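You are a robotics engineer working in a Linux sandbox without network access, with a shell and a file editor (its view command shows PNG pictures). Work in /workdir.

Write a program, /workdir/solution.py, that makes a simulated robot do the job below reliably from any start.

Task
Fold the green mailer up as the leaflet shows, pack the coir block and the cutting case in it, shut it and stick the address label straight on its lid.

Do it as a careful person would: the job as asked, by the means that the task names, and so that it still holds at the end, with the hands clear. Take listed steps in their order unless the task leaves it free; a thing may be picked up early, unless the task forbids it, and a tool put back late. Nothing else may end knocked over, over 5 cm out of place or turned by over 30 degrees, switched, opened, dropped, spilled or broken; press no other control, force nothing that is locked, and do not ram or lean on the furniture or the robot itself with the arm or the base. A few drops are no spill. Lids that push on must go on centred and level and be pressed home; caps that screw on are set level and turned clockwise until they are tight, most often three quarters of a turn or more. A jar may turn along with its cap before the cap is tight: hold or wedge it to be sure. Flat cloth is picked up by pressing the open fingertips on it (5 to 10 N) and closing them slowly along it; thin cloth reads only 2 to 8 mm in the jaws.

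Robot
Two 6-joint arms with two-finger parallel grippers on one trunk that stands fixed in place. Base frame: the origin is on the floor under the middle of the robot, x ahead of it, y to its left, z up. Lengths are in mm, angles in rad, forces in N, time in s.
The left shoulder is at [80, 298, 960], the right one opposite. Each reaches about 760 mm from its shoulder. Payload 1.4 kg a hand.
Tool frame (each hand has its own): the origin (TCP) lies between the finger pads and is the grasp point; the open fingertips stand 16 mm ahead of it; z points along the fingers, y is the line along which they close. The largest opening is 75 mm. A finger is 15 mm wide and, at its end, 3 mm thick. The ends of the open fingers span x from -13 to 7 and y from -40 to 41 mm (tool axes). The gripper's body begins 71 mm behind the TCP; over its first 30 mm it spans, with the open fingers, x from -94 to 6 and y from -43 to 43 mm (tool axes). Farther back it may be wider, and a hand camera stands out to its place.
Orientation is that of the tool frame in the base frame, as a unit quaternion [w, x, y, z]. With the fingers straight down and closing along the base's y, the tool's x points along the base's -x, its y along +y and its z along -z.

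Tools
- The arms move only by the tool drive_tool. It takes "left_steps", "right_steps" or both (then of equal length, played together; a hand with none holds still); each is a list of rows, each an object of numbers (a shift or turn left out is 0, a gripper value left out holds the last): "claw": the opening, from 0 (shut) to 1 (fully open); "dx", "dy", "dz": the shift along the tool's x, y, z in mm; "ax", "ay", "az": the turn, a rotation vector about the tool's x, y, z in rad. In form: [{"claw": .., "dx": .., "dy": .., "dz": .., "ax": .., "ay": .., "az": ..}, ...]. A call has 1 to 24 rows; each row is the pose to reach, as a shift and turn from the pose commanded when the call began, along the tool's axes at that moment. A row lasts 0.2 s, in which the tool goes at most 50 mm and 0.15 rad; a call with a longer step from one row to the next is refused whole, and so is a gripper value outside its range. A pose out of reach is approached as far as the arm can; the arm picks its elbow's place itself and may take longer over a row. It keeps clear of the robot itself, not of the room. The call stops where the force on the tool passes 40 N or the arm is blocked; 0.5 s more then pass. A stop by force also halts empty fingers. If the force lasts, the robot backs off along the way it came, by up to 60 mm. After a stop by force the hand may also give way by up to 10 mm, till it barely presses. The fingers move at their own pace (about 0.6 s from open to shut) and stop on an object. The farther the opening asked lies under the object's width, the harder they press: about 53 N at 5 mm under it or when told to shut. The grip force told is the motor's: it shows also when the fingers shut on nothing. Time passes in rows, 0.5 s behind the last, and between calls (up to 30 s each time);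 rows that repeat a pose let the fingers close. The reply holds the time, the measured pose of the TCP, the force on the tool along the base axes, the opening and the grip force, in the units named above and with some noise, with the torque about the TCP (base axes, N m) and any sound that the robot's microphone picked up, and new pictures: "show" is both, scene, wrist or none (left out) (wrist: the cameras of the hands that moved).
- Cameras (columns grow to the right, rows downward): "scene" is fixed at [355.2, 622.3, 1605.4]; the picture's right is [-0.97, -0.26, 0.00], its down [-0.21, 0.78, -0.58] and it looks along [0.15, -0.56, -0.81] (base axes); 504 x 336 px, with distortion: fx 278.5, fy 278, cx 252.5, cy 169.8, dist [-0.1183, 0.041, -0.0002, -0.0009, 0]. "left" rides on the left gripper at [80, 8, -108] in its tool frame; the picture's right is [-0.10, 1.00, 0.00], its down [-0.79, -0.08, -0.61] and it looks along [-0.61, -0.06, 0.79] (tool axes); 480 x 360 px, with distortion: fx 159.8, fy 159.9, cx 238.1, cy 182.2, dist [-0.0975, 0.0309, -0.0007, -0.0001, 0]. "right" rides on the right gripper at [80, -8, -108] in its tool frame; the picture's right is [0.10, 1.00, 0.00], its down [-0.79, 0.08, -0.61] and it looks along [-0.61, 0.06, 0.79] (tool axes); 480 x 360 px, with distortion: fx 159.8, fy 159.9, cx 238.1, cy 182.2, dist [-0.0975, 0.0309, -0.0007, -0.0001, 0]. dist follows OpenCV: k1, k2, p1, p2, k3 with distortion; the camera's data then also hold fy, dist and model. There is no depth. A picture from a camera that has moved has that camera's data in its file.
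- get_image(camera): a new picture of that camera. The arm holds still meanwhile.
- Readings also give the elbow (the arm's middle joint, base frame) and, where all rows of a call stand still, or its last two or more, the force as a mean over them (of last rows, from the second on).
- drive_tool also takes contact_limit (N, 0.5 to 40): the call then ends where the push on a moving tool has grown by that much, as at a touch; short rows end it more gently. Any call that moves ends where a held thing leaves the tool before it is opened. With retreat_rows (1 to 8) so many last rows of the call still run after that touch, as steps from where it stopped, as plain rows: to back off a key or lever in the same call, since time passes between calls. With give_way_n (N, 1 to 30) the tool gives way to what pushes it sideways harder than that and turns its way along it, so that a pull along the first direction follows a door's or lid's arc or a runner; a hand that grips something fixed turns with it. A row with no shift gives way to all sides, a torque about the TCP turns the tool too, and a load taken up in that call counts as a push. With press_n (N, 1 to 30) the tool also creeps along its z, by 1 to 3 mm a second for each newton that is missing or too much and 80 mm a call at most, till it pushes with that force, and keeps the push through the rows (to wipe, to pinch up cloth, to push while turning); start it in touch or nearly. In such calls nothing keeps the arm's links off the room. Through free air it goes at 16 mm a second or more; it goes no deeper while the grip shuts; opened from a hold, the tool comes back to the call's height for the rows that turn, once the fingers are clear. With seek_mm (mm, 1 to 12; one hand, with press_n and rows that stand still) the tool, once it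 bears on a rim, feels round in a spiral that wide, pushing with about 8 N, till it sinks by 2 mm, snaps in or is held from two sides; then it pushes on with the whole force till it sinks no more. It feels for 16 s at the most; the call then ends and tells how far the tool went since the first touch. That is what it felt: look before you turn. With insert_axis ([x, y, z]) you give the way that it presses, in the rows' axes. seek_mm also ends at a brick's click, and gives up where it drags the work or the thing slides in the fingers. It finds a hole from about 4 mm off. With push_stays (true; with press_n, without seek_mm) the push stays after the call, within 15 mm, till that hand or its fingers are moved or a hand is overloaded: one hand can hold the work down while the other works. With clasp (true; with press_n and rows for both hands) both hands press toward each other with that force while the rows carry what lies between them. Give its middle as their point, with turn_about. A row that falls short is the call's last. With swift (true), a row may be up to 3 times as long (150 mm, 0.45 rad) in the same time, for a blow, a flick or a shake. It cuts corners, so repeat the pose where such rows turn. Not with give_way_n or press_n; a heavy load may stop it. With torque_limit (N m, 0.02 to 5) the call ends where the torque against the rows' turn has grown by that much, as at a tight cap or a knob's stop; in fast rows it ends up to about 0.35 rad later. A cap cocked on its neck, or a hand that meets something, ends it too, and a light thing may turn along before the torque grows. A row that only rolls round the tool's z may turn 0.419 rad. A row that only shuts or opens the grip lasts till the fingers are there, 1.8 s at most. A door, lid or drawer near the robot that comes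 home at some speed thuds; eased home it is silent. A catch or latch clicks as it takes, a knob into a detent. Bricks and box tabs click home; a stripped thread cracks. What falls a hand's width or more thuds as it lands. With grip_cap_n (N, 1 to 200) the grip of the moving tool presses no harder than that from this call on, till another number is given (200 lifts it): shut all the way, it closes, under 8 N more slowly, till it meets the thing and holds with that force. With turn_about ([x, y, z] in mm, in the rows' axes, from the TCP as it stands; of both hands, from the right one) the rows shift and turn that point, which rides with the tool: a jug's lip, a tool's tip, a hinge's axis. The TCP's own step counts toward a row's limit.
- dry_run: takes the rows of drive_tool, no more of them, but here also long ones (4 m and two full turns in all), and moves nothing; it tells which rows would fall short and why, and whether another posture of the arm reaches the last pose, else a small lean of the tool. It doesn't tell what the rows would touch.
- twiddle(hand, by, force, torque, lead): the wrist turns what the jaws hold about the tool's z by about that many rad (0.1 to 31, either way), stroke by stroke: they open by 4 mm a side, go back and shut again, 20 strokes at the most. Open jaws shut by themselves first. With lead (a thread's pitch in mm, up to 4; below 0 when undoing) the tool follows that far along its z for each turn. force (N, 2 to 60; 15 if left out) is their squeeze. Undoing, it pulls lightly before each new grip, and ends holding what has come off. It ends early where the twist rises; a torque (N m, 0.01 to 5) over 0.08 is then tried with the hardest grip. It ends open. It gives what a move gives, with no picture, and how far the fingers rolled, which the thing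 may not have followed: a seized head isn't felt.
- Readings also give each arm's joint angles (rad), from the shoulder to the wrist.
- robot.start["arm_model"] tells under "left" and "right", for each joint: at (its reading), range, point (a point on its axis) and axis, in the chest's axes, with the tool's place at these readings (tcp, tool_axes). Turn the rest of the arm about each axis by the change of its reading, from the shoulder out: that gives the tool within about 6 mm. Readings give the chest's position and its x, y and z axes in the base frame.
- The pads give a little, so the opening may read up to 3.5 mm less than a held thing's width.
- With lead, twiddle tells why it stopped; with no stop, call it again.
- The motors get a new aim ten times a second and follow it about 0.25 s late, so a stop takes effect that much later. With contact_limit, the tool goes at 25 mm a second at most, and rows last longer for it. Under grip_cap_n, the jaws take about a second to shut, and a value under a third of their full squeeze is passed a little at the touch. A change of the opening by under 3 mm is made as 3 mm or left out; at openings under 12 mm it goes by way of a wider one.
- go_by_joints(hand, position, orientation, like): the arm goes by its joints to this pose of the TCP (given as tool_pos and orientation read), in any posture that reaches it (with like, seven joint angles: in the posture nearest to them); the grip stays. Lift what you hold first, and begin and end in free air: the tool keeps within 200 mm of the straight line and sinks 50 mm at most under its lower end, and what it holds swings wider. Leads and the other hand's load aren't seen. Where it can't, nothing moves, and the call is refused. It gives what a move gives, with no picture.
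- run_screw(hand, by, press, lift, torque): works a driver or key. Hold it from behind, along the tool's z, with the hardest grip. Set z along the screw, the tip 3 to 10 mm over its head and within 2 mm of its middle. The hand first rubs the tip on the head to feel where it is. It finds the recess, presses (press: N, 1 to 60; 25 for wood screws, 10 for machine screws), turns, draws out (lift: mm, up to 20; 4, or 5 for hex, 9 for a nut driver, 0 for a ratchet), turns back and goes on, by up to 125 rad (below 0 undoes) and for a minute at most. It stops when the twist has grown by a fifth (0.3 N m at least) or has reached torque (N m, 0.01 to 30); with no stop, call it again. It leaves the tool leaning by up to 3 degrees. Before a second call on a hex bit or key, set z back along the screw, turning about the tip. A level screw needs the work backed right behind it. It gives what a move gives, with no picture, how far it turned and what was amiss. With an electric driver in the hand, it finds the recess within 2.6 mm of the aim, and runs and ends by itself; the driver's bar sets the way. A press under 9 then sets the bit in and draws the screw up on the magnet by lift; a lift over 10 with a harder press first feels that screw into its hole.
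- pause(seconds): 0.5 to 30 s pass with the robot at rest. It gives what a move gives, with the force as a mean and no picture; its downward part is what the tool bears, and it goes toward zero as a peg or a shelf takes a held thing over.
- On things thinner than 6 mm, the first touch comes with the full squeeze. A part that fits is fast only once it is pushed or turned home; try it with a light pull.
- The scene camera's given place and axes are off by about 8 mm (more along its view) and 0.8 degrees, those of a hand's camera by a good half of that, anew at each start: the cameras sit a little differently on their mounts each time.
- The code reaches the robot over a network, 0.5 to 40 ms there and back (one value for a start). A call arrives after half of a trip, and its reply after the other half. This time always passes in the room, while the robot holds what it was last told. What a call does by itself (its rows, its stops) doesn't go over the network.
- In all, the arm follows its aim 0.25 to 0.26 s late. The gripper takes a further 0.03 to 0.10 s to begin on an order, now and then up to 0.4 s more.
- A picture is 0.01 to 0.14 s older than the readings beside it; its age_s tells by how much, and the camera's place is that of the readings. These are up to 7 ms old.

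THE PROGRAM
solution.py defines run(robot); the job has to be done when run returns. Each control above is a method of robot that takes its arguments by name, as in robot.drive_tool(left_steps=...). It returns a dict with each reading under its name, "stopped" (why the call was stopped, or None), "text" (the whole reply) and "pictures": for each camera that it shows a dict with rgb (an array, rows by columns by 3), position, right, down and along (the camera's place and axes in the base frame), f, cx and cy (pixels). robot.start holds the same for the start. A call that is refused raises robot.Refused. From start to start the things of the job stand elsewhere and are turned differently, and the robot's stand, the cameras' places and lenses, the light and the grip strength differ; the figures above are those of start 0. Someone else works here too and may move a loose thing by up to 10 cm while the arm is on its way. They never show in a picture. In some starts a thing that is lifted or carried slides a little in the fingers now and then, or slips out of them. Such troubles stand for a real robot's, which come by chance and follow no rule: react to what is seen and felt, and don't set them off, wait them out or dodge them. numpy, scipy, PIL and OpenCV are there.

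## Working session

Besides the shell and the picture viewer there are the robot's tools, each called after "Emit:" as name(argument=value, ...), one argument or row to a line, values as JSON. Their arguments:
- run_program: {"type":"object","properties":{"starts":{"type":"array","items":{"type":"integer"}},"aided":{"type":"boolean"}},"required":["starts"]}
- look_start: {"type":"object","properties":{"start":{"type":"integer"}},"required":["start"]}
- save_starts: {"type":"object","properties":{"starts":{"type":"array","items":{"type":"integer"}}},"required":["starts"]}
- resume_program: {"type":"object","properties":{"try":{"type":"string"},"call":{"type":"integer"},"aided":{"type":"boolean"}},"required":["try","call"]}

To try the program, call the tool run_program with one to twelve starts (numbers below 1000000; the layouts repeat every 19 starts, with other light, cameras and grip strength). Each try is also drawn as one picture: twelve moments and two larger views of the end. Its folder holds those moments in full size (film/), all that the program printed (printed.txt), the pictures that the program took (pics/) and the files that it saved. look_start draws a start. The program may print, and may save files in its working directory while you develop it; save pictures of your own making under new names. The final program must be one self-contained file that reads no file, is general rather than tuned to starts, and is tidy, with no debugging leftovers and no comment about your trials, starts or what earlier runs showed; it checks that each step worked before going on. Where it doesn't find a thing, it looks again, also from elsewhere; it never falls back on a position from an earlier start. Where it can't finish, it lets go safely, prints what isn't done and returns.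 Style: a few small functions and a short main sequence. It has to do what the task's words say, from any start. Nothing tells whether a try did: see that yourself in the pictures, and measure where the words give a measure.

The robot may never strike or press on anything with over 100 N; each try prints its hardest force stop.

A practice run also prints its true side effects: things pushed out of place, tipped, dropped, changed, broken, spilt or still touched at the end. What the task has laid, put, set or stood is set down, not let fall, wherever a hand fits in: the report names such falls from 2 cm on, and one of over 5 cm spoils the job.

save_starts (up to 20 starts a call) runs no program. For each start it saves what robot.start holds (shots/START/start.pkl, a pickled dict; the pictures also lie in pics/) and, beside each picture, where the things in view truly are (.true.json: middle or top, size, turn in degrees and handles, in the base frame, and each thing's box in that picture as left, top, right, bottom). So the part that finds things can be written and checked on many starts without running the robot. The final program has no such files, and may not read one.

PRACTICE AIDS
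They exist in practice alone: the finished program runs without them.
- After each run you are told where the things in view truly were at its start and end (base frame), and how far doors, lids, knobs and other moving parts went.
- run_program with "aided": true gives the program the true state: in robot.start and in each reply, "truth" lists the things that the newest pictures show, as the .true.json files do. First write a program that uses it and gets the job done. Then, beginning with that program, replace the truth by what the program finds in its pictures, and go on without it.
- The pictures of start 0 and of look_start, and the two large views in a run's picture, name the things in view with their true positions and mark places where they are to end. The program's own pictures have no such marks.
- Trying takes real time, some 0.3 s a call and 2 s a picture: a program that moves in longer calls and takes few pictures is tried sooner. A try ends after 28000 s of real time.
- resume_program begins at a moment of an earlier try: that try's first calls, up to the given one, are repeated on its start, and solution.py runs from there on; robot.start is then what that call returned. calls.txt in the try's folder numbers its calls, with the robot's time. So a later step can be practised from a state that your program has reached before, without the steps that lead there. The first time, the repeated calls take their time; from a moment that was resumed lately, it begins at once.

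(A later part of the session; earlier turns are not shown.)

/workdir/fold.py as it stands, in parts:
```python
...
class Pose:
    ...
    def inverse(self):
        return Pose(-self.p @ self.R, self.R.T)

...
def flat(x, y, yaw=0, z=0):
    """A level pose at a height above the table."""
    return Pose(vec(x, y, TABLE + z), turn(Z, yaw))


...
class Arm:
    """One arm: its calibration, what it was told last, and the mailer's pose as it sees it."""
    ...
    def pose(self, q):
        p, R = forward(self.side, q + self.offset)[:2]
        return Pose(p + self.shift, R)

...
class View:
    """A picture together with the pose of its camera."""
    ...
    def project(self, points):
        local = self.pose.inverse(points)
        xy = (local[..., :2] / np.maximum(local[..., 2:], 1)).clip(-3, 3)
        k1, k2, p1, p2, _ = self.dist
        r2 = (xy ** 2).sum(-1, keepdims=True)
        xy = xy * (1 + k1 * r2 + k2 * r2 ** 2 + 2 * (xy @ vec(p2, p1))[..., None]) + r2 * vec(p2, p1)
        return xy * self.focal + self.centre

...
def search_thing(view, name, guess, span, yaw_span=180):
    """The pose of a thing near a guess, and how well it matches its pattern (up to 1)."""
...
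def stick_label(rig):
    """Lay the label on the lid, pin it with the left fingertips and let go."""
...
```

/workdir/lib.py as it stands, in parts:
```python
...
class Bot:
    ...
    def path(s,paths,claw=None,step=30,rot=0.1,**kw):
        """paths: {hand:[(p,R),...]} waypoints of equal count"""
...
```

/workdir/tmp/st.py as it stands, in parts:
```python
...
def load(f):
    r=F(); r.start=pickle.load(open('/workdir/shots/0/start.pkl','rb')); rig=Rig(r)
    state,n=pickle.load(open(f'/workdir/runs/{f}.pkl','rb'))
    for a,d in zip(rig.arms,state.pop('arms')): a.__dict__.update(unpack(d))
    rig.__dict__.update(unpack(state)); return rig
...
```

```bash
cd /workdir; ls runs/104_start40/ | grep -E 'c3(7[3-9])|c41[0-6]|c46[1-7]'; cat sheet.py | head -30; cat src/2_arms.py
```

```text
c373_right.jpg
c376_right.jpg
c377_right.jpg
c378_right.jpg
c379_right.jpg
c410_right.jpg
c413_right.jpg
c414_right.jpg
c415_right.jpg
c416_right.jpg
c461_right.jpg
c464_right.jpg
c465_right.jpg
c466_right.jpg
c467_right.jpg
#!/usr/bin/env python3
"""sheet.py RUN cam [cols] [scale] [from] [to] [crop x0 y0 x1 y1] -> tmp/c.png"""
import sys,glob,cv2,numpy as np,os
run=(glob.glob(f'/workdir/runs/{sys.argv[1]}') or sorted(glob.glob(f'/workdir/runs/{sys.argv[1]}*')))[-1] if sys.argv[1]!='last' else max(glob.glob('/workdir/runs/*'),key=lambda p:int(os.path.basename(p).split('_')[0]))
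cam=sys.argv[2]; a=sys.argv[3:]
cols=int(a[0]) if a else 4; sc=float(a[1]) if len(a)>1 else 0.7
lo=int(a[2]) if len(a)>2 else 0; hi=int(a[3]) if len(a)>3 else 9999
fs=[f for f in sorted(glob.glob(run+'/c*.jpg')+glob.glob(run+'/*/c*.jpg')) or sorted(glob.glob(run+'/pics/*.png')) if any(c in os.path.basename(f) for c in cam.split(',')) and lo<=int(os.path.basename(f).split('_')[0].lstrip('c'))<=hi]
ims=[]
for f in fs:
    im=cv2.imread(f)
    if len(a)>4: x0,y0,x1,y1=map(int,a[4:8]); im=im[y0:y1,x0:x1]
    else: im=cv2.copyMakeBorder(im,0,360-im.shape[0],0,504-im.shape[1],0)
    im=cv2.resize(im,None,fx=sc,fy=sc,interpolation=cv2.INTER_AREA if sc<1 else cv2.INTER_CUBIC)
    cv2.putText(im,os.path.basename(f)[:-4],(3,14),0,0.5,(0,255,255),1); ims.append(im)
while len(ims)%cols: ims.append(ims[0]*0)
if not ims: ims=[np.zeros((8,8,3),np.uint8)]*cols
cv2.imwrite('/workdir/tmp/c.png',np.vstack([np.hstack(ims[i:i+cols]) for i in range(0,len(ims),cols)]))
print(run,len(fs))
# ---------------------------------------------------------------- arms

LINKS = (264.0, 252.3, 74.0)
WRIST = vec(-44, 0, -182.6)                                  # from the fingertips, in the hand's axes
LOWEST = np.radians([-150, -88, 3, -74, -88, -118])
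HIGHEST = np.radians([150, 118, 161, 102, 88, 118])
STIFFNESS = vec(80, 80, 80, 10, 10, 10) * 1000               # N mm / rad
FRICTION = vec(4.4, 13, 9, 8, 7.5, 7.5) / 1000               # rad by which a motor trails its command
PLAY = vec(2.7, 1, 0.5, 0.3, 1.2, 1.2) / 1000                # rad by which a joint trails its motor
HAND = np.array([(0, 1, -8, 9), (-12, 1, -30, 22), (-28, 1, -58, 38),          # x, side, z, radius
                 (0, -1, -8, 9), (-12, -1, -30, 22), (-28, -1, -58, 38),
                 (-70, 0, -88, 50), (-25, 0, -88, 52), (-44, 0, -136, 34),
                 (25, 0, -136, 22), (83, 0, -132, 30)], float)
RADII = np.r_[HAND[:, 3], 44, 40, 50, 42, 42, 42]


def spin(axis, angle):
    R = np.zeros(np.shape(angle) + (3, 3))
    i, j = (axis + 1) % 3, (axis + 2) % 3
    R[..., axis, axis] = 1
    R[..., i, i] = R[..., j, j] = np.cos(angle)
    R[..., j, i] = np.sin(angle)
    R[..., i, j] = -np.sin(angle)
    return R


def shoulder(side):
    return vec(60, 300 * side, 960)


def forward(side, q):
    """Place and axes of the fingertips, and a point on and the direction of each joint's axis."""
    R = base = spin(2, q[..., 0])
    points = [shoulder(side) + 0 * R[..., 0], shoulder(side) + 20 * R[..., 0]]
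    for k, length in enumerate(LINKS, 1):
        R = R @ spin(1, q[..., k])
        points.append(points[-1] + length * R[..., 2])
    hand = R @ spin(0, q[..., 4]) @ spin(2, q[..., 5])
    axes = [base[..., 2]] + [base[..., 1]] * 3 + [R[..., 0], hand[..., 2]]
    return points[-1] - hand @ WRIST, hand, np.stack(points + points[-1:], -2), np.stack(axes, -2)


def backward(side, p, R):
    """Joint angles for a pose of the fingertips; beyond reach the elbow's angle is negative."""
    upper, fore, neck = LINKS
    wrist = p + R @ WRIST - shoulder(side)
    q0 = np.arctan2(wrist[..., 1], wrist[..., 0])
    R = spin(2, -q0) @ R
    pitch = np.arctan2(R[..., 0, 2], R[..., 2, 2]) % (2 * np.pi)
    q4 = -np.arcsin(R[..., 1, 2].clip(-1, 1))
    out = np.hypot(wrist[..., 0], wrist[..., 1]) - 20 - neck * np.sin(pitch)
    up = wrist[..., 2] - neck * np.cos(pitch)
    bend = (out ** 2 + up ** 2 - upper ** 2 - fore ** 2) / (2 * upper * fore)
    q2 = np.arccos(bend.clip(-1, 1)) - np.maximum(bend - 1, 0)
    q1 = np.arctan2(out, up) - np.arctan2(fore * np.sin(q2), upper + fore * np.cos(q2))
    R = spin(0, -q4) @ spin(1, -pitch) @ R
    return np.stack([q0, q1, q2, pitch - q1 - q2, q4, np.arctan2(R[..., 1, 0], R[..., 0, 0])], -1)


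def slack(q):
    """Degrees left to the nearest end of a joint's range; those to a straight elbow count for less."""
    return np.degrees(np.minimum((q - LOWEST) * vec(1, 1, 0.33, 1, 1, 1), HIGHEST - q)).min(-1)


def trunk_room(side, q):
    """How far the arm is from the plate that carries the shoulders."""
    p, R, points, _ = forward(side, q)
    parts = np.stack([p + R @ vec(84, 0, -132), p + R @ vec(-36, 0, -73), p + R @ vec(-20, 0, -20),
                      points[..., 4, :], points[..., 3, :]], -2)
    away = np.hypot((parts[..., 0] - 159).clip(0), (abs(parts[..., 2] - 824.5) - 23.5).clip(0))
    return (away - vec(24, 76, 52, 40, 55)).min(-1)


class Arm:
    """One arm: its calibration, what it was told last, and the mailer's pose as it sees it."""

    def __init__(self, name, start):
        self.name, self.side = name, 1 if name == 'left' else -1
        self.read(start)
        self.offset, self.shift = np.zeros(6), NIL
        self.mount = self.given_mount = self.pose(self.q).inverse @ camera_pose(start['pictures'][name])
        self.wanted = self.sent = self.q
        self.drift = self.trim = np.zeros(6)
        self.push = self.twist = self.lever = NIL
        self.gap, self.adrift, self.frame = 75.0, False, ROOM
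        self.holds, self.grasped = None, 0                   # what it holds, and how thick that was

    def read(self, reply):
        R = Rotation.from_quat(np.roll(reply[self.name + '_orientation'], -1)).as_matrix()
        self.q = backward(self.side, reply[self.name + '_tool_pos'] + 16 * R[:, 2], R)
        self.width = reply[self.name + '_width']

    def pose(self, q):
        p, R = forward(self.side, q + self.offset)[:2]
        return Pose(p + self.shift, R)

    @property
    def at(self):
        """The joint angles that the last reading stands for."""
        return self.q - PLAY * self.drift

    @property
    def lag(self):
        """How far the fingertips are from where they are meant to be, in the mailer's axes."""
        return (self.pose(self.at).p - self.pose(self.wanted).p) @ self.frame.R

    def joints(self, p, R):
        return backward(self.side, p - self.shift, R) - self.offset

    def reaches(self, q, margin=4):
        return (slack(q) > margin) & (trunk_room(self.side, q) > 4 * margin)

    def solve(self, p, R):
        """Joint angles for the fingertips' pose; at the end of a joint's range the hand tips a little instead."""
        def miss(q):
            pose = self.pose(q)
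            return np.r_[pose.p - p, turn_of(pose.R @ R.T) * 0.2]

        q, bounds = self.joints(p, R), (LOWEST + 0.035, HIGHEST - 0.035)
        if slack(q) < 2:
            q = least_squares(miss, q.clip(LOWEST + 0.04, HIGHEST - 0.04), bounds=bounds, max_nfev=20).x
        if norm(miss(q)) > 3 or trunk_room(self.side, q) < 0:
            raise Trouble(f'the {self.name} arm cannot reach {p.round()}')
        return q

    def here(self, frame=None):
        """The pose that the fingertips are meant to have, as a waypoint."""
        pose = (frame or self.frame).inverse @ self.pose(self.wanted)
        return Way(pose.p, pose.R)

    def spheres(self, q, gap=None):
        """Centres of the spheres (RADII) that wrap hand and forearm."""
        p, R, points, axes = forward(self.side, q + self.offset)
        hand = HAND[:, :3] * vec(1, (self.gap if gap is None else gap) / 2, 1)
        wrist, neck, elbow = points[..., 4, :], points[..., 3, :], points[..., 2, :]
        arm = [wrist, wrist - 65 * axes[..., 4, :]] + [neck + (elbow - neck) * t for t in (0, .3, .6, .9)]
        return np.concatenate([p[..., None, :] + hand @ np.swapaxes(R, -1, -2), np.stack(arm, -2)], -2) + self.shift

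    def command(self, q, push, twist, gap):
        """What to tell the soft joints so that they reach q against friction and press as asked."""
        self.drift = np.clip(self.drift + (q - self.wanted) / 0.002, -1, 1)
        self.wanted, self.push, self.twist, self.gap = q, push, twist, gap
        p, R, points, axes = forward(self.side, q)
        torque = np.cross(axes, p + R @ self.lever - points) @ push + axes @ twist
        q = q + (FRICTION + PLAY) * self.drift + self.trim + torque / STIFFNESS
        return np.clip(q, LOWEST + .01, HIGHEST - .01), gap

    def tcp(self, q):
        p, R = forward(self.side, q)[:2]
        return Pose(p - 16 * R[:, 2], R)

    def steps(self, rows):
        origin, steps = self.tcp(self.sent).inverse, []
        for self.sent, gap in rows:
            step = origin @ self.tcp(self.sent)
            values = np.r_[step.p, np.radians(turn_of(step.R)), gap / 75].tolist()
            steps.append(dict(zip(('dx', 'dy', 'dz', 'ax', 'ay', 'az', 'claw'), values)))
        return steps


def subdivided(rows):
    """The arms' rows, split so that no step is longer than the robot takes."""
    fine = {arm: [] for arm in rows}
    for row in zip(*rows.values()):
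        last = {arm: fine[arm][-1][0] if fine[arm] else arm.sent for arm in rows}
        moves = [arm.tcp(last[arm]).inverse @ arm.tcp(q) for arm, (q, _) in zip(rows, row)]
        parts = 1 + int(max(max(norm(move.p) / 46, norm(turn_of(move.R)) / 8) for move in moves))
        for arm, (q, gap) in zip(rows, row):
            fine[arm] += [(between, gap) for between in np.linspace(last[arm], q, parts + 1)[1:]]
    return fine
```

```bash
cd /workdir; python3 - <<'E'
import cv2,numpy as np
fs=[373,376,377,378,413,414,415,464,465]
ims=[cv2.imread(f'runs/104_start40/c{f}_right.jpg') for f in fs]
ims=[cv2.putText(i,str(f),(3,14),0,.5,(0,255,255),1) for i,f in zip(ims,fs)]
cv2.imwrite('tmp/c.png',np.vstack([np.hstack(ims[i:i+3]) for i in (0,3,6)]))
E
./lg 104_start21 '===== stick_label' '===== smooth' 30 | cut -c1-150; ls runs/104_start21 | grep right | tail -12
```

```text
===== stick_label call 369 1178s
371 THING label [ 281. -286.] -10 0.81 err [-2.4 -4.6] 0.4
373 THING label [ 282. -280.] -10 0.73 err [-1.   0.8] -0.4
   LabelHold(corner=-1, heading=90, roll=-90, pitch=45, flip=0)
376 peel r [-261 -260   77] d [-1  1  0] |  coir[ -4 -11  11] cutt[-4 -8 28] Rwing:92 flap:88 lid:91 @[493 -37] 3.4
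377 peel r [-261 -260   77] d [ 1  5 16] |  coir[ -4 -11  11] cutt[-4 -8 28] Rwing:92 flap:88 lid:91 @[493 -37] 3.4
378 peel r [-249 -256  121] d [3 1 3] |  coir[ -4 -11  11] cutt[-4 -8 28] Rwing:92 flap:88 lid:91 @[493 -37] 3.4
379 peel r [-248 -245  154] d [1 0 2] |  coir[ -4 -11  11] cutt[-4 -8 28] Rwing:92 flap:88 lid:91 @[493 -37] 3.4
383 lay_label r [-24 -38 123] d [-2  0 -1] 
   searched 0.56 68 -> 0.55 68
384 LOOK lay_label l 0.56/68 [496 -36   5] 3.5 tilt [-0.4 -0.1] err [2.5 1.3] 0.1 lid:91/91 flap:88/88 Lwing:100/103 Rwing:93/92
384 THING label on green [5. 6.] -2 0.67
   label seen [495. -37. 833.] 1.7 true [488.0, -43.0, 838.0] -85.0 35 box  coir[ -4 -11  11] cutt[-4 -8 28] lid:91 Rwing:92 flap:88 Lwing:103 @[493 -
385 lay_label r [-24 -45 123] d [-2 -1 -2] 
   searched 0.56 70 -> 0.55 70
386 LOOK lay_label l 0.56/70 [496 -35   5] 3.7 tilt [-0.2 -0. ] err [2.8 1.7] 0.3 lid:91/91 flap:88/88 Lwing:100/103 Rwing:93/92
386 THING label on green [4. 8.] -2 0.64
   label seen [493. -42. 832.] 3.7 true [486.0, -47.0, 837.0] -83.0 35 box  coir[ -4 -11  11] cutt[-4 -8 28] lid:91 Rwing:92 flap:88 Lwing:103 @[493 -
387 lay_label r [-23 -47  67] d [-1 -2 -1] 
   searched 0.7 83 -> 0.7 83
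388 LOOK lay_label l 0.70/83 [495 -35   5] 3.8 tilt [-0.4 -0.1] err [2.4 1.7] -0.2 lid:91/91 flap:88/89 Lwing:100/103 Rwing:93/92
388 THING label on green [0. 1.] 0 0.9
   label seen [493. -42. 798.] 6.0 true [488.0, -44.0, 802.0] -83.0 1 box  coir[ -3 -11  11] cutt[-4 -8 28] Rwing:92 lid:91 flap:89 Lwing:103 @[493 -3
389 stick_label r [-23 -47  64] d [-1 -2  2] 
390 stick_label l [ 22  10 106] d [2 3 0] 
391 stick_label l [22 10 57] d [2 2 3] 
392 leave_label r [-23 -47  66] d [-1 -2  1] 
393 leave_label r [-23 -60  73] d [ 0 -1  1] 
394 leave_label r [-22 -72  78] d [ 0 -2  0] 
395 leave_label r [-22 -87 105] d [-1 -1 -2] 
c356_right.jpg
c357_right.jpg
c360_right.jpg
c369_right.jpg
c371_right.jpg
c373_right.jpg
c376_right.jpg
c377_right.jpg
c378_right.jpg
c379_right.jpg
fold_right_ears.pkl
fold_right_side.pkl
```

View /workdir/tmp/c.png

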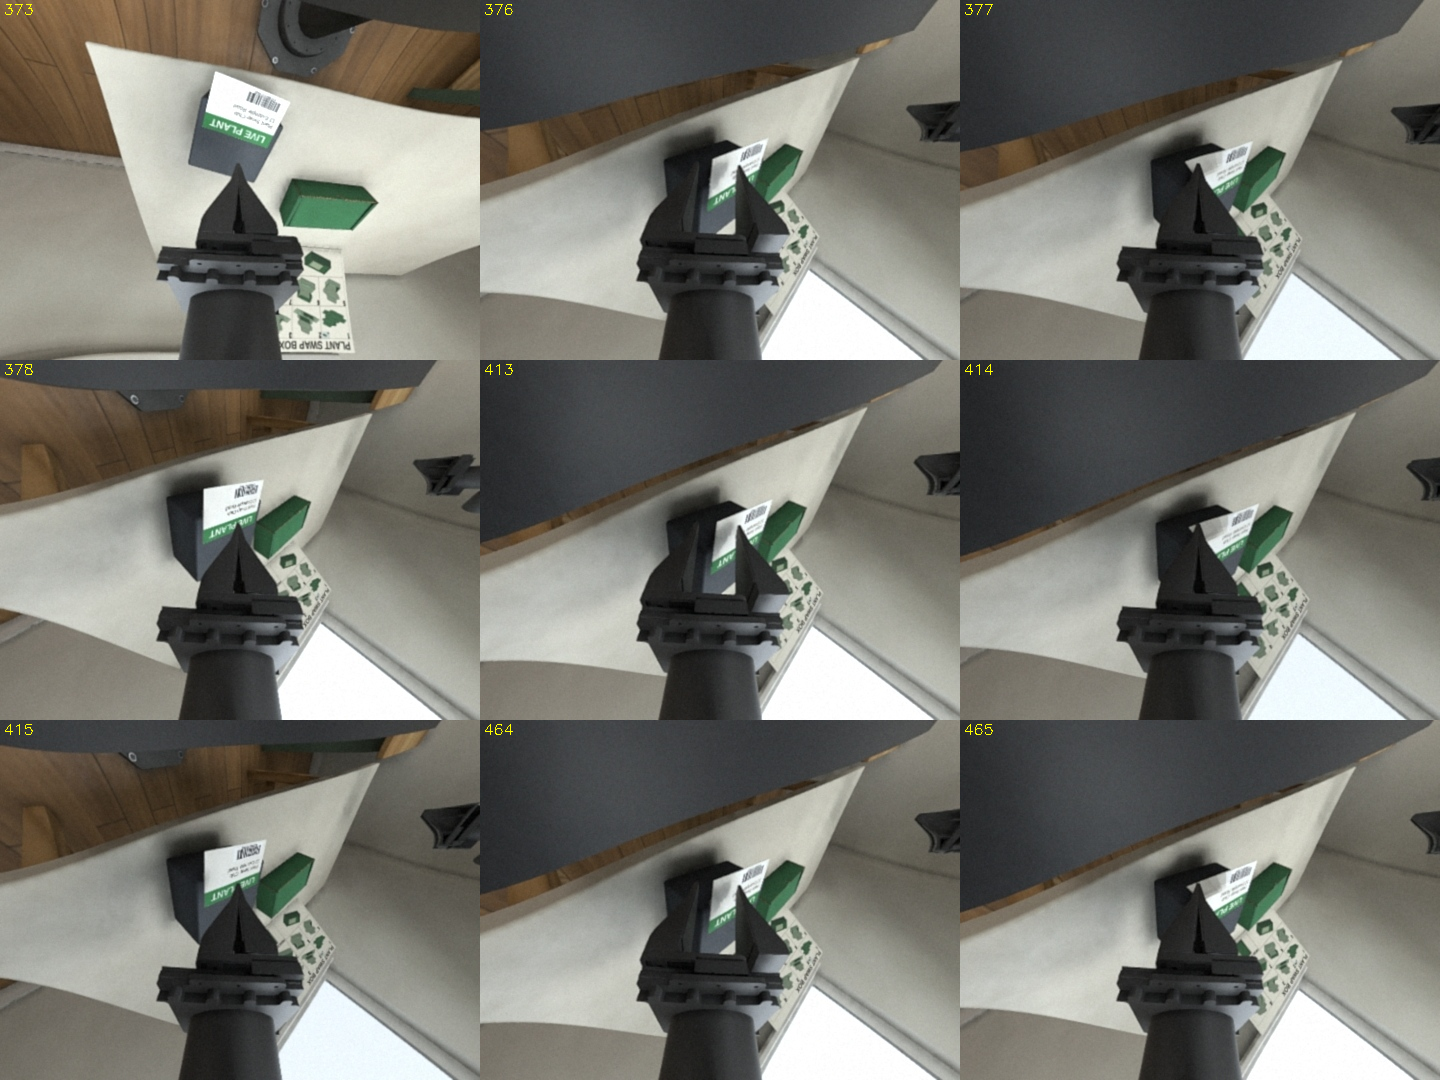

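```bash
cd /workdir; python3 - <<'E'
import cv2,numpy as np
fs=[('21',376),('21',377),('21',378),('40',376),('40',377),('40',378),('40',413),('40',414),('40',465)]
ims=[cv2.resize(cv2.imread(f'runs/104_start{s}/c{f}_right.jpg')[110:240,160:330],None,fx=2.7,fy=2.7,interpolation=cv2.INTER_CUBIC) for s,f in fs]
ims=[cv2.putText(i,str(f),(3,14),0,.5,(0,255,255),1) for i,f in zip(ims,fs)]
cv2.imwrite('tmp/c.png',np.vstack([np.hstack(ims[i:i+3]) for i in (0,3,6)]))
E
cat src/6_things.py; grep -h LabelHold runs/10[0-4]*/log.txt | sort | uniq -c
```

```text
# ---------------------------------------------------------------- picking and placing

def find_thing(rig, name):
    """Look for a thing from above its side of the table, from one place after another."""
    arm, height = (rig.right, 75) if name == 'label' else (rig.left, 0)
    spots = [(430, 370), (540, 290), (380, 450), (500, 160)]
    for i in np.roll(range(len(spots)), -rig.tries):
        x, y = spots[i]
        rig.travel(arm, Way((x, y * arm.side, 230 + height / 2), aim((400 - x) / 6), gap=0), ROOM)
        pose, score = search_thing(rig.view(arm), name, flat(460, np.clip(y, 300, 400) * arm.side, 0, height), 232)
        if score > 0.45:
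            rig.things[name] = pose
            return pose
    raise Trouble(f'the {name} was not found')


GRIPS = [(abs(pitch) / 12 + abs(cant) / 3, Way((4 + 30 * sin(abs(cant))) * Z, turn(X, cant) @ aim(pitch, 0, roll)))
         for cant, pitch, roll in product((0, -6, 6, -12, 12), sorted(range(-30, 31, 6), key=abs), (0, 180))]
HALF_TURN = Pose(NIL, turn(Z, 180))


def plan_route(rig, grip, start, goal):
    """How easily the left hand carries a thing from pose to pose, and the poses, as low as other things allow."""
    line = np.linspace(start.p, goal.p, 12)
    lift = 28 if cKDTree(rig.fixtures()).query(line)[0].min() < 75 else 14
    via = turn(Z, -bearing(line[6] - shoulder(1)))
    first, last = (bearing(via @ pose.R @ grip.R @ -X) for pose in (start, goal))
    routes = [[Pose(p + lift * Z, R) for p, R in zip(line, spin(2, np.radians(start.yaw + (last - first) * shares)))]
              for shares in np.linspace(0, 1, 12) ** vec(1, 3, 0.4)[:, None]]
    return max(((ease(rig, rig.left, grip, start, goal, *route), route) for route in routes), key=lambda plan: plan[0])


def plan_grip(rig, pose, goal, grips=GRIPS):
    """How the left hand best takes a thing across its width, and which way round it comes to a goal."""
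    plans = [(min(plan_route(rig, grip, pose, end)[0], 7) - cost, grip, end)
             for cost, grip in grips for end in (goal, goal @ HALF_TURN)]
    return max(plans, key=lambda plan: plan[0])


def hover(rig, name, goal, grips):
    """Bring the open left hand right over a thing; return its pose, the grip and the pose at the goal."""
    for _ in range(4):
        guess = rig.things.get(name) or find_thing(rig, name)
        _, grip, end = plan_grip(rig, guess, goal, grips)
        rig.travel(rig.left, Way(60 * Z, grip.R, gap=72), guess)
        pose, score = search_thing(rig.view(rig.left), name, guess, 64)
        rig.things[name] = pose if score > 0.5 else find_thing(rig, name)
        if score > 0.5 and norm(pose.p - guess.p) < 15 and abs(wrap(pose.yaw - guess.yaw, 180)) < 15:
            return flat(*pose.p[:2], guess.yaw + wrap(pose.yaw - guess.yaw, 180)), grip, end
    raise Trouble(f'the {name} could not be made out')


def check_held(rig, name):
    if abs(rig.left.width - 2 * SIZES[name][1]) > 6:
        raise Trouble(f'the {name} is not in the hand')


def pick(rig, name, pose, grip):
    arm = rig.left
    rig.things.pop(name, None)
    rig.go(arm, Way(32 * Z, grip.R), frame=pose)
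    rig.settle(arm)
    rig.go(arm, grip, frame=pose, step=6)
    if pose.inverse(arm.pose(arm.at).p)[2] > grip.p[2] + 7:
        raise Trouble(f'the fingers did not get round the {name}')
    rig.go(arm, Way(gap=0), Way(), Way(), Way(), Way(), grip_cap_n=12)
    check_held(rig, name)
    arm.holds = name


def bring(rig, grip, start, goal):
    first, *others = (in_room(grip, pose, Way()) for pose in plan_route(rig, grip, start, goal)[1])
    rig.go(rig.left, first, frame=ROOM, step=12)
    rig.settle(rig.left)
    rig.go(rig.left, *others, frame=ROOM)


def set_down(rig, name, grip, pose):
    arm = rig.left
    rig.go(arm, Way(grip.p + 12 * Z, grip.R), frame=pose, step=12)
    rig.go(arm, grip, Way(push=-2 * Z), Way(push=-2 * Z), frame=pose, step=5)
    check_held(rig, name)
    arm.holds = None
    rig.go(arm, Way(gap=arm.width + 6), Way(), grip_cap_n=200)
    rig.go(arm, Way(grip.p + 25 * Z), Way(75 * Z), frame=pose)


def nearness(name, pose, other, other_pose):
    return cKDTree(top_points(other, other_pose)).query(top_points(name, pose))[0].min()


def parking_spots(rig):
    return [flat(max(rig.edge + 45, 370) + dx, min(rig.end - 72, 505), 90) for dx in (0, 100)]


def park(rig, name, spot):
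    pose, grip, spot = hover(rig, name, spot, GRIPS)
    pick(rig, name, pose, grip)
    bring(rig, grip, pose, spot)
    set_down(rig, name, grip, spot)
    rig.things[name] = spot


def find_feeder(rig):
    rig.feeder = feeder_points(find_thing(rig, 'label'))
    rest(rig, rig.right)


def clear_table(rig):
    """Put block and case aside, out of the blank's way."""
    spots = parking_spots(rig)
    for name in CONTENTS:
        find_thing(rig, name)
    for _ in CONTENTS:
        moves = [(name, spot, other) for name, other in (CONTENTS, CONTENTS[::-1]) for spot in spots
                 if min(norm(rig.things[name].p - spot.p) for spot in spots) > 25]
        if moves:
            name, spot, _ = max(moves, key=lambda move: min(nearness(*move, rig.things[move[2]]), 35)
                                - norm(rig.things[move[0]].p - move[1].p) / 100)
            park(rig, name, spot)


      1    LabelHold(corner=-1, heading=-15, roll=90, pitch=30, flip=0)
      1    LabelHold(corner=-1, heading=45, roll=-90, pitch=15, flip=0)
      1    LabelHold(corner=-1, heading=60, roll=-90, pitch=15, flip=0)
      1    LabelHold(corner=-1, heading=60, roll=-90, pitch=22, flip=0)
      5    LabelHold(corner=-1, heading=90, roll=-90, pitch=45, flip=0)
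      2    LabelHold(corner=1, heading=-15, roll=90, pitch=15, flip=0)
      2    LabelHold(corner=1, heading=-15, roll=90, pitch=22, flip=0)
      3    LabelHold(corner=1, heading=-15, roll=90, pitch=30, flip=0)
      1    LabelHold(corner=1, heading=-15, roll=90, pitch=38, flip=0)
      1    LabelHold(corner=1, heading=-15, roll=90, pitch=45, flip=0)
      1    LabelHold(corner=1, heading=-30, roll=90, pitch=15, flip=0)
      1    LabelHold(corner=1, heading=-30, roll=90, pitch=22, flip=0)
      2    LabelHold(corner=1, heading=-30, roll=90, pitch=45, flip=0)
      1    LabelHold(corner=1, heading=-90, roll=-90, pitch=15, flip=180)
      1    LabelHold(corner=1, heading=0, roll=90, pitch=15, flip=0)
```

View /workdir/tmp/c.png

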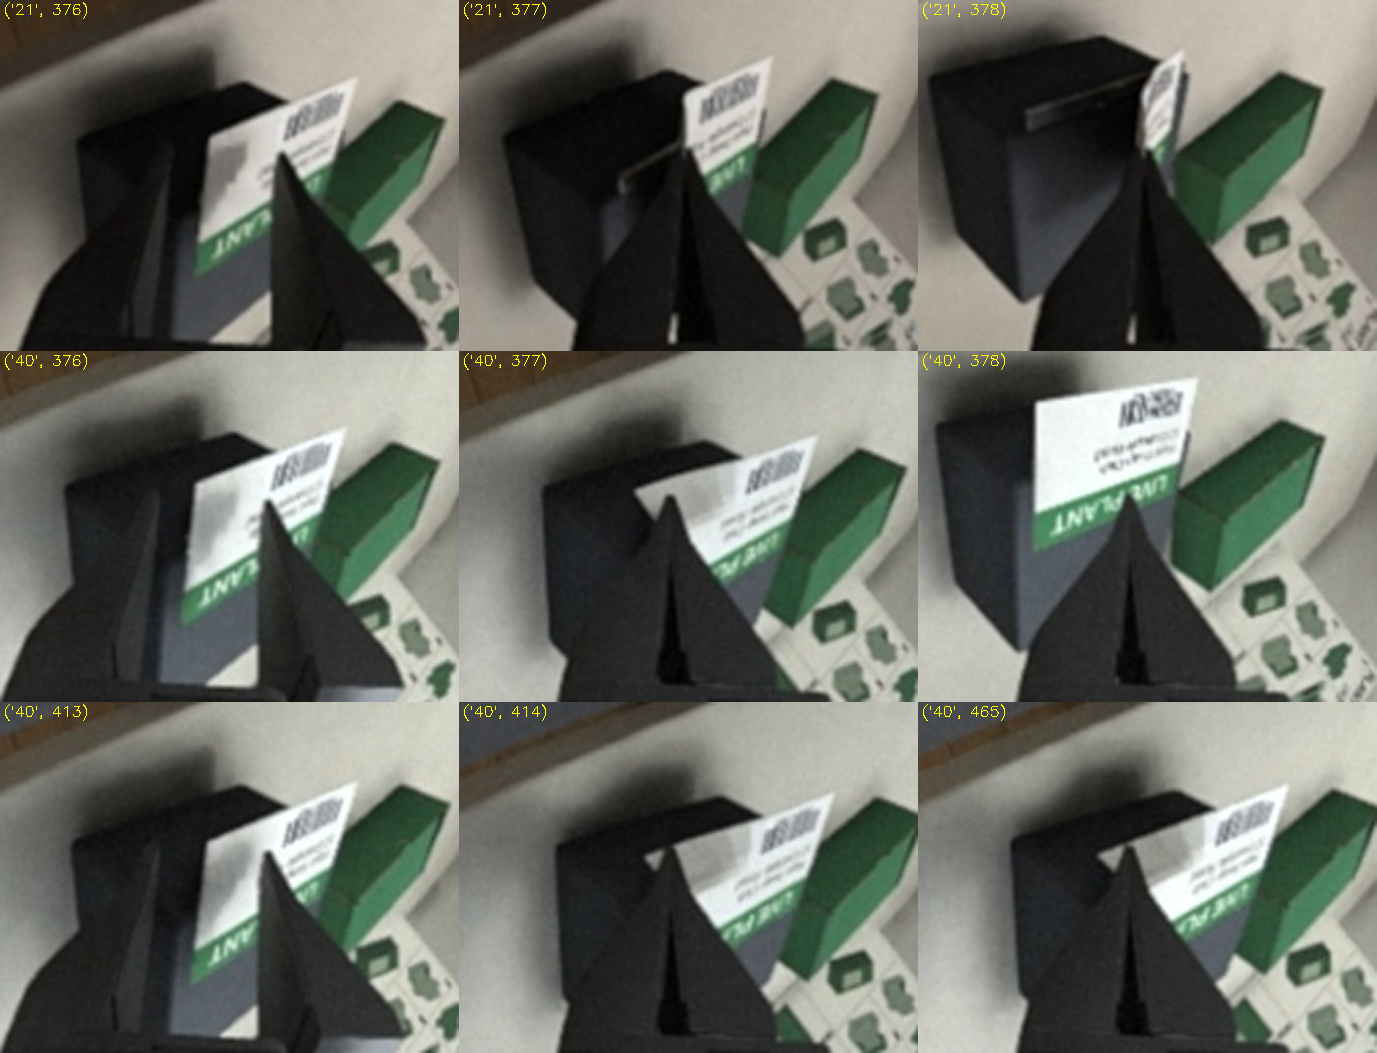

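```bash
cd /workdir; cat devlib.py | head -190; ls runs/104_start40 | grep -v jpg | head -40
```

```text
# ======== development harness (not part of the final program)
import pickle, sys, time, traceback
np.set_printoptions(precision=1, suppress=True, linewidth=220)
PEND = ['']; RES = ['']; LOG = None; NCALL = [0]; TRUTH = {}; DATA = dict(moves=[], shots=[]); T0 = time.time()
def say(*a): print(*a, file=LOG, flush=True)
def where():
    f = sys._getframe(2); names = []
    while f:
        if f.f_code.co_name not in ('play', 'move', 'go', 'travel_to_joints', '<listcomp>', '_play', 'call', '_call', 'view', 'attempt', '<lambda>'): names.append(f'{f.f_code.co_name}')
        if len(names) == 2: break
        f = f.f_back
    return '<'.join(names)
SHORT = lambda k: k.replace('green mailer ', '').replace('right ', 'R').replace('left ', 'L').replace(' wall', '').replace('wall ', '').replace('front ear', 'fear').replace('back ear', 'bear').replace('tuck ', '').replace('lid wing', 'wing')
def truth_pose(T):
    loc = {'Louter': (0, 95.7, 1, 0), 'Router': (0, -95.7, -1, 0), 'front': (-51.5, 0, 1, -90), 'back': (51.5, 0, -1, -90)}
    ks = [k for k in loc if k in T]
    if not ks: return None
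    yaw = np.degrees(np.angle(sum(np.exp(1j * np.radians(bearing(np.array(T[k]['axis']) * loc[k][2]) + loc[k][3])) for k in ks)))
    c = [np.array(T[k]['pivot']) - turn(Z, yaw) @ vec(*loc[k][:2], 0) for k in ks] + ([np.array(T['green mailer']['centre'])] if 'green mailer' in T else [])
    return flat(*np.mean(c, 0)[:2], yaw)
def truth_text():
    p = truth_pose(TRUTH)
    inside = ''.join(f' {k[:4]}{p.inverse(TRUTH[k]["centre"]).round().astype(int)}' for k in CONTENTS if p and k in TRUTH and norm(p.p - TRUTH[k]['centre']) < 90)
    return inside + ' ' + ' '.join(f'{k}:{t["now"]:.0f}' for k, t in TRUTH.items() if abs(t.get('now', 0)) > 2.5 and not (abs(t['now'] - 89) < 4 and k[1:] in ('outer', 'inner', 'top', 'fear', 'bear'))) + (f' @{p.p[:2].round().astype(int)} {p.yaw:.1f}' if p else '') + (f' tilt {TRUTH["green mailer"]["tilt"]}' if TRUTH.get('green mailer', {}).get('tilt') else '')
_call0, _play0 = Rig.call, Rig.play
def _call(rig, control, **kw):
    if control == 'drive_tool' and any(k in where() for k in CFG.get('show', ())) and not where().startswith('travel'): kw['show'] = 'wrist'
    NCALL[0] += 1; r = _call0(rig, control, **kw)
    if r.get('pictures'): TRUTH.clear(); TRUTH.update({SHORT(t['name']): t for t in r.get('truth', [])})
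    extra = [l[:170] for l in r['text'].split('\n') if not l.startswith(('left_', 'right_', 'chest', 'time_s', 'pictures', 'truth')) and 'joints allow' not in l and 'stops so far' not in l and l.strip() not in ('', 'taken')]
    if extra: say(NCALL[0], '!!', *extra, *([f"{k} {r[k]}" for k in ('left_tool_pos', 'left_contact_force', 'left_joint angles', 'right_tool_pos', 'right_contact_force', 'right_joint angles')] if r.get('stopped') else []))
    PEND[0] = ('| ' + truth_text()) if 'show' in kw and TRUTH else ''
    for cam, pic in (r.get('pictures') or {}).items(): cv2.imwrite(f'c{NCALL[0]:03d}_{cam}.jpg', pic['rgb'][..., ::-1], [1, 97])
    if control == 'get_image' and kw['camera'] != 'scene':
        a = rig.left if kw['camera'] == 'left' else rig.right; DATA['shots'].append((NCALL[0], a.name, a.q, a.drift, truth_pose(TRUTH), dict(TRUTH), a.pose(a.at) @ a.mount, a.frame, dict(rig.angles), where(), {k: v for k, v in r['pictures'][a.name].items() if k in ('f', 'fy', 'cx', 'cy', 'dist')}))
    return r
def _play(rig, plans, **kw):
    _play0(rig, plans, **kw)
    for a in plans:
        DATA['moves'].append((NCALL[0], a.name, a.wanted, a.sent, a.q, a.drift, norm(a.push), where()))
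        g, m = a.frame.inverse @ a.pose(a.wanted), a.frame.inverse @ a.pose(a.q)
        if not CFG.get('quiet') or not any(k in where() for k in CFG['quiet']):
            say(NCALL[0], where().split('<')[0], a.name[0], g.p.round().astype(int), 'd', (m.p - g.p).round().astype(int), *(['w', a.width] if abs(a.width - a.gap) > 1.2 else []), PEND[0] if a is list(plans)[-1] else '')
Rig.call, Rig.play = _call, _play
def run(robot):
    global LOG
    if CFG.get('resume'): robot.start['pictures'] = {k: dict(position=NIL, right=X, down=Y, along=Z) for k in ('left', 'right')}
    LOG = open('log.txt', 'w'); rig = Rig(robot); names = [s.__name__ for s in STEPS]; first = 0
    if CFG.get('resume'):
        f = CFG['resume']
        if not isinstance(f, str): f = min(f, key=lambda f: sum(norm(d['q'] - a.q) for a, d in zip(rig.arms, pickle.load(open(f'/workdir/runs/{f}.pkl', 'rb'))[0]['arms'])))
        RES[0] = f; rig.end = 660; say('resume', f); state, NCALL[0] = pickle.load(open(f'/workdir/runs/{f}.pkl', 'rb')); first = CFG.get('first') or f.split('/')[1].split('-')[0]; first = names.index(first.get(f, f.split('/')[1]) if isinstance(first, dict) else first)
        for a, d in zip(rig.arms, state.pop('arms')): a.__dict__.update(unpack(d))
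        a0, d0 = rig.angles, rig.doubts; rig.__dict__.update(unpack(state)); rig.angles, rig.doubts = {**a0, **rig.angles}, {**d0, **rig.doubts}
    try:
        for step in list(STEPS)[first:]:
            state = pack_({k: v for k, v in rig.__dict__.items() if k not in ('robot', 'arms', 'left', 'right', 'heard')}); state['arms'] = [pack_(a.__dict__) for a in rig.arms]
            pickle.dump((state, NCALL[0]), open(step.__name__ + '.pkl', 'wb')); say('=====', step.__name__, 'call', NCALL[0], f'{time.time() - T0:.0f}s')
            if step.__name__ == CFG.get('stop'): break
            if not attempt(rig, step): say('GAVE UP'); print('GAVE UP', step.__name__); break
    except Exception as e:
        say('FAILED', repr(e)[:300], *[f'{f.name}:{f.lineno}' for f in traceback.extract_tb(e.__traceback__)[1:]]); print('FAILED', step.__name__, repr(e)[:200])
    say('end', NCALL[0], f'{time.time() - T0:.0f}s')
    pickle.dump(pack_(DATA), open('data.pkl', 'wb'))
def pack_(x):
    if isinstance(x, LabelHold): return ('Hold', x.__dict__)
    if isinstance(x, Pose): return ('Pose', x.p, x.R)
    if isinstance(x, dict): return {k: pack_(v) for k, v in x.items()}
    if type(x) in (list, tuple): return type(x)(pack_(v) for v in x)
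    return x
def unpack(x):
    if type(x) is tuple and len(x) == 2 and isinstance(x[0], str) and x[0] == 'Hold': return LabelHold(**x[1])
    if type(x) is tuple and len(x) == 3 and isinstance(x[0], str) and x[0] == 'Pose': return Pose(x[1], x[2])
    if isinstance(x, dict): return {k: unpack(v) for k, v in x.items()}
    if type(x) in (list, tuple): return type(x)(unpack(v) for v in x)
    return x
_solve0 = solve_calibration
def solve_calibration(rig, shots):
    DATA['cal'] = ([[(q, v.pose) for q, v in t] for t in shots], [a.mount for a in rig.arms]); r = _solve0(rig, shots)
    say('cal', [len(s) for s in shots], round(r, 2), rig.left.frame.p, round(rig.left.frame.yaw, 1), truth_text(), *[(a.offset * 1000).round().astype(int) for a in rig.arms], *[a.shift for a in rig.arms]); return r

_look0 = Rig.look
def _look(rig, arm, *a, **k):
    FITS.clear(); view = _look0(rig, arm, *a, **k); SEEN[0] = max(FITS, key=Sighting.worth); len(a) and say('   options', *[f'{x.match:.2f}/{x.count}' for x in FITS[:len(a) + 1]]); f = arm.frame; t = truth_pose(TRUTH)
    say(NCALL[0], 'LOOK', where().split('<')[0], arm.name[0], f'{SEEN[0].match:.2f}/{SEEN[0].count}', (f.p - vec(0, 0, TABLE)).round().astype(int), f'{f.yaw:.1f}', 'tilt', turn_of(levelled(f).R.T @ f.R)[:2], *([] if t is None else ['err', (f.p - t.p)[:2], round(wrap(f.yaw - t.yaw), 1)]),
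        *[f'{SHORT(k)}:{v:.0f}/{TRUTH.get(SHORT(k), {}).get("now", np.nan):.0f}'.replace('nan', '?') for k, v in rig.angles.items() if abs(v) > 3 or abs(TRUTH.get(SHORT(k), {}).get('now', 0)) > 3])
    return view
Rig.look = _look
_offset0 = label_offset
def label_offset(view, expected):
    r = _offset0(view, expected); t = TRUTH.get('address label'); seen = expected @ r
    if t: say('   label seen', seen.p.round(), round(seen.yaw, 1), 'true', t['centre'], t['yaw'], t.get('tilt'), 'box', truth_text())
    return r
SEEN = [None]; FITS = []; _fit0, _search0, _thing0, _spot0 = fit_mailer, search_mailer, search_thing, best_spot
def fit_mailer(*a, **k): SEEN[0] = _fit0(*a, **k); FITS.append(SEEN[0]); return SEEN[0]
def search_mailer(*a, **k):
    old = SEEN[0]; r = _search0(*a, **k); SEEN[0] = r
    if 'look' in where(): say('   searched', round(old.match, 2), old.count, '->', round(r.match, 2), r.count)
    return r
def search_thing(view, name, *a, **k):
    p, s = _thing0(view, name, *a, **k); t = TRUTH.get(name.replace('label', 'address label').replace('packed ', ''))
    say(NCALL[0], 'THING', name, p.p[:2].round(), round(p.yaw), round(s, 2), *(['err', p.p[:2] - t['centre'][:2], round(wrap(p.yaw - t['yaw'], 90), 1)] if t else [])); return p, s
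def best_spot(rig, near, *a, **k):
    r = _spot0(rig, near, *a, **k); say('   spot', where(), r.p[:2].round(), round(r.yaw), 'edge', round(rig.edge)); return r
_plan0 = plan_label
def plan_label(*a): r = _plan0(*a); say('  ', r); return r
_withdraw0 = withdraw
def withdraw(rig):
    e = sys.exc_info()[1]; say('TROUBLE', str(e)[:120], *[f'{f.name}:{f.lineno}' for f in traceback.extract_tb(e.__traceback__)[1:] if f.name[0] != '_']); _withdraw0(rig)
_mt0 = measure_table
def measure_table(rig, views): _mt0(rig, views); say('table', round(rig.edge), round(rig.end))
exec(CFG.get('hack', ''))
calibrate.pkl
calls.txt
centre_case.pkl
clear_table.pkl
crease_walls.pkl
data.pkl
film
film.png
find_feeder.pkl
fold_back.pkl
fold_front.pkl
fold_left_ears.pkl
fold_left_side.pkl
fold_right_ears.pkl
fold_right_side.pkl
fold_wings.pkl
lean_lid_back.pkl
log.txt
pack_block.pkl
pack_case.pkl
pics
printed.txt
shut_lid.pkl
solution.py
stick_label.pkl
turn_for_packing.pkl
turn_for_shutting.pkl
```

```bash
cd /workdir; cat tmp/casechk.py | head -30; cat > tmp/labz.py <<'E'
import sys,pickle,glob,cv2,numpy as np
sys.path.insert(0,'/workdir')
from fold import *
np.set_printoptions(precision=1,suppress=True,linewidth=200)
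def unpack(x):
    if type(x) is tuple and len(x) == 3 and isinstance(x[0], str) and x[0] == 'Pose': return Pose(x[1], x[2])
    if isinstance(x, dict): return {k: unpack(v) for k, v in x.items()}
    if type(x) in (list, tuple): return type(x)(unpack(v) for v in x)
    return x
for run in sys.argv[1:]:
    D=unpack(pickle.load(open(f'runs/{run}/data.pkl','rb')))
    st,n0=pickle.load(open(f'runs/{run}/stick_label.pkl','rb')); arm=Arm.__new__(Arm); arm.__dict__.update(unpack(st['arms'][1]))
    intr=[s for s in D['shots'] if s[1]=='right'][-1][-1]
    shots=[s for s in D['shots'] if s[0]>n0 and 'label_on_feeder' in s[9] and 'take_label' in s[9]]
    for s in shots:
        n=s[0]; im=cv2.imread(f'runs/{run}/c{n}_right.jpg')[...,::-1]; v=View(dict(rgb=im,**intr),s[6])
        t=s[5].get('address label')
        if not t: continue
        g=flat(*t['centre'][:2],0,75)
        lab,sc=search_thing(v,'label',g,40)
        print(run,n,'top',lab.p,round(lab.yaw,1),round(sc,2),'true',t['centre'])
        mv=[m for m in D['moves'] if m[0]>n and m[-1].startswith('peel')]
        if not mv or mv[0][0]>n+6: continue
        m=mv[0]; arm.q,arm.drift=m[4],m[5]; pose=arm.pose(arm.at)
        im=cv2.imread(f'runs/{run}/c{m[0]}_right.jpg')[...,::-1]; v=View(dict(rgb=im,**intr),pose@arm.mount)
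        print('  tip in label frame',lab.inverse(pose.p))
        res=[]
        for dz in range(-12,13,3):
            l2,sc=search_thing(v,'label',Pose(lab.p+dz*Z,lab.R),16,8); res.append((sc,dz,l2))
        print('  ',[(dz,round(sc,2)) for sc,dz,_ in res]); b=max(res,key=lambda r:r[0])[2]; print('   tip in near fit',b.inverse(pose.p),round(b.yaw-lab.yaw,1))
        o=cv2.resize(im[...,::-1].copy(),None,fx=3,fy=3,interpolation=cv2.INTER_CUBIC)
        for L,c in ((lab,(0,0,255)),(b,(255,0,0))):
            px=v.project(L(np.array([(-35,-50,0),(35,-50,0),(35,50,0),(-35,50,0.)])))
            cv2.polylines(o,[np.int32((px+.5)*3)],True,c,1)
        for y in (-1,1):
            px=v.project(pose(np.array([(x,y*m_gap/2,0.) for x in (-6,5)]))) if (m_gap:=37) else 0
            cv2.polylines(o,[np.int32((px+.5)*3)],False,(0,255,255),1)
        cv2.imwrite(f'tmp/lz_{run}_{m[0]}.png',o[300:750,420:1020])
E
python3 tmp/labz.py 104_start40 104_start21 104_start25 104_start28 104_start43; python3 -c "
import cv2,numpy as np,glob
fs=sorted(glob.glob('tmp/lz_*'))[:6];print(fs);ims=[cv2.imread(f) for f in fs]
cv2.imwrite('tmp/c.png',np.vstack([np.hstack(ims[i:i+3]) for i in (0,3)]))"
```

```text
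import sys,pickle,numpy as np,cv2,glob
sys.path.insert(0,'/workdir')
from fold import *
ims=[]
P=lambda t:Pose(t[1],t[2])
def case_middle(view, frame):
    points = frame(np.mgrid[-88:89:1.0, -12:21:2, 36:37].transpose(1, 2, 3, 0)[:, :, 0][..., (1, 0, 2)])
    rgb = sample(view.rgb, view.project(points))
    prof=np.percentile(rgb[...,2],75,axis=1)
    return prof,rgb
for r in sys.argv[1:]:
    D=pickle.load(open(f'/workdir/runs/{r}/data.pkl','rb'))
    S=[s for s in D['shots'] if s[1]=='right' and s[8].get('left wing',0)>150 and s[8].get('right wing',0)>60 and abs(s[8]['lid'])<10]
    s=S[0]
    pic=dict(s[10],rgb=cv2.imread(f'/workdir/runs/{r}/c{s[0]:03d}_right.jpg')[...,::-1]); v=View(pic,P(s[6]))
    frame=fit_mailer(v,levelled(P(s[7])),s[8],{**dict.fromkeys(PANELS,1),'floor':.01,'right wing':15,'lid':6}).pose
    res=[search_thing(v,'packed cutting case',frame@Pose(vec(-1,0,20),turn(Z,y)),24,5) for y in (90,270)]
    t=P(s[4]).inverse(s[5]['cutting case']['centre']) if 'cutting case' in s[5] else None
    prof,rgb=case_middle(v,frame)
    print(r,s[0],[(frame.inverse(pose.p).round()[:2].tolist(),round(wrap(pose.yaw-frame.yaw-90,180)),round(score,2)) for pose,score in res],'true',t.round())
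    ims.append(cv2.resize(rgb.transpose(1,0,2)[...,::-1].astype(np.uint8),None,fx=5,fy=5))
    for e in (-60,60): cv2.line(ims[-1],(int((t[1]+88+e)*5),0),(int((t[1]+88+e)*5),20),(0,0,255),2)
cv2.imwrite('/workdir/tmp/c.png',np.vstack(ims))
104_start40 373 top [ 282. -279.  810.] -9.6 0.75 true [283.0, -281.0, 810.0]
  tip in label frame [-25.  -38.5  -0.6]
   [(-12, np.float64(0.48)), (-9, np.float64(0.49)), (-6, np.float64(0.5)), (-3, np.float64(0.51)), (0, np.float64(0.52)), (3, np.float64(0.53)), (6, np.float64(0.52)), (9, np.float64(0.51)), (12, np.float64(0.51))]
   tip in near fit [-18.2 -38.3  -3.6] -0.6
104_start40 398 top [ 229.8 -330.2  810. ] 162.4 0.0 true [283.0, -277.0, 810.0]
104_start40 410 top [ 283. -276.  810.] -11.6 0.73 true [283.0, -277.0, 810.0]
  tip in label frame [-24.9 -38.4  -6.8]
   [(-12, np.float64(0.4)), (-9, np.float64(0.41)), (-6, np.float64(0.42)), (-3, np.float64(0.43)), (0, np.float64(0.45)), (3, np.float64(0.44)), (6, np.float64(0.43)), (9, np.float64(0.42)), (12, np.float64(0.41))]
   tip in near fit [-24.  -40.7  -6.8] 1.0
104_start40 435 top [ 229.8 -329.2  810. ] 162.4 0.0 true [283.0, -276.0, 811.0]
  tip in label frame [-226.9 -354.2  -16.3]
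   [(-12, np.float64(0.0)), (-9, np.float64(0.0)), (-6, np.float64(0.0)), (-3, np.float64(0.0)), (0, np.float64(0.0)), (3, np.float64(0.0)), (6, np.float64(0.0)), (9, np.float64(0.0)), (12, np.float64(0.0))]
   tip in near fit [ -52.9 -458.8   -4.3] -25.6
104_start40 461 top [ 283.  -274.6  810. ] -12.0 0.74 true [283.0, -276.0, 811.0]
  tip in label frame [-24.9 -37.7  -3.3]
   [(-12, np.float64(0.43)), (-9, np.float64(0.45)), (-6, np.float64(0.46)), (-3, np.float64(0.47)), (0, np.float64(0.48)), (3, np.float64(0.47)), (6, np.float64(0.47)), (9, np.float64(0.45)), (12, np.float64(0.44))]
   tip in near fit [-24.9 -39.6  -3.3] 1.4
104_start21 373 top [ 282. -280.  810.] -10.6 0.72 true [283.0, -281.0, 810.0]
  tip in label frame [-26.  -39.7  -0.3]
   [(-12, np.float64(0.48)), (-9, np.float64(0.49)), (-6, np.float64(0.51)), (-3, np.float64(0.52)), (0, np.float64(0.54)), (3, np.float64(0.54)), (6, np.float64(0.53)), (9, np.float64(0.54)), (12, np.float64(0.54))]
   tip in near fit [-18.4 -38.7  -3.3] 0.0
104_start25 356 top [ 423.6 -266.   810. ] -12.6 0.69 true [423.0, -266.0, 810.0]
  tip in label frame [-26.1  37.5  -1.3]
   [(-12, np.float64(0.44)), (-9, np.float64(0.51)), (-6, np.float64(0.48)), (-3, np.float64(0.43)), (0, np.float64(0.37)), (3, np.float64(0.28)), (6, np.float64(0.24)), (9, np.float64(0.16)), (12, np.float64(-0.01))]
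   tip in near fit [-53.5  35.6   7.7] -0.6
104_start28 350 top [ 330.  -312.4  810. ] -13.0 0.66 true [329.0, -313.0, 810.0]
  tip in label frame [-28.5  39.2  -2.6]
   [(-12, np.float64(0.63)), (-9, np.float64(0.65)), (-6, np.float64(0.65)), (-3, np.float64(0.65)), (0, np.float64(0.62)), (3, np.float64(0.6)), (6, np.float64(0.56)), (9, np.float64(0.53)), (12, np.float64(0.5))]
   tip in near fit [-38.1  36.4   3.4] -0.0
104_start43 437 top [ 349.4 -298.6  810. ] 12.2 0.72 true [350.0, -298.0, 810.0]
  tip in label frame [-28.4  37.3  -1.5]
   [(-12, np.float64(0.66)), (-9, np.float64(0.65)), (-6, np.float64(0.63)), (-3, np.float64(0.61)), (0, np.float64(0.59)), (3, np.float64(0.58)), (6, np.float64(0.55)), (9, np.float64(0.51)), (12, np.float64(0.46))]
   tip in near fit [-51.7  40.2  10.5] 1.4
104_start43 457 top [ 389.2 -278.6  810. ] 29.0 0.33 true [353.0, -301.0, 811.0]
104_start43 469 top [ 353.  -300.4  810. ] 14.8 0.72 true [353.0, -301.0, 811.0]
  tip in label frame [-24.7  38.1  -7.5]
   [(-12, np.float64(0.6)), (-9, np.float64(0.58)), (-6, np.float64(0.57)), (-3, np.float64(0.55)), (0, np.float64(0.53)), (3, np.float64(0.51)), (6, np.float64(0.47)), (9, np.float64(0.44)), (12, np.float64(0.42))]
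   tip in near fit [-49.1  40.    4.5] 1.2
['tmp/lz_104_start21_376.png', 'tmp/lz_104_start25_360.png', 'tmp/lz_104_start28_353.png', 'tmp/lz_104_start40_376.png', 'tmp/lz_104_start40_413.png', 'tmp/lz_104_start40_439.png']
```

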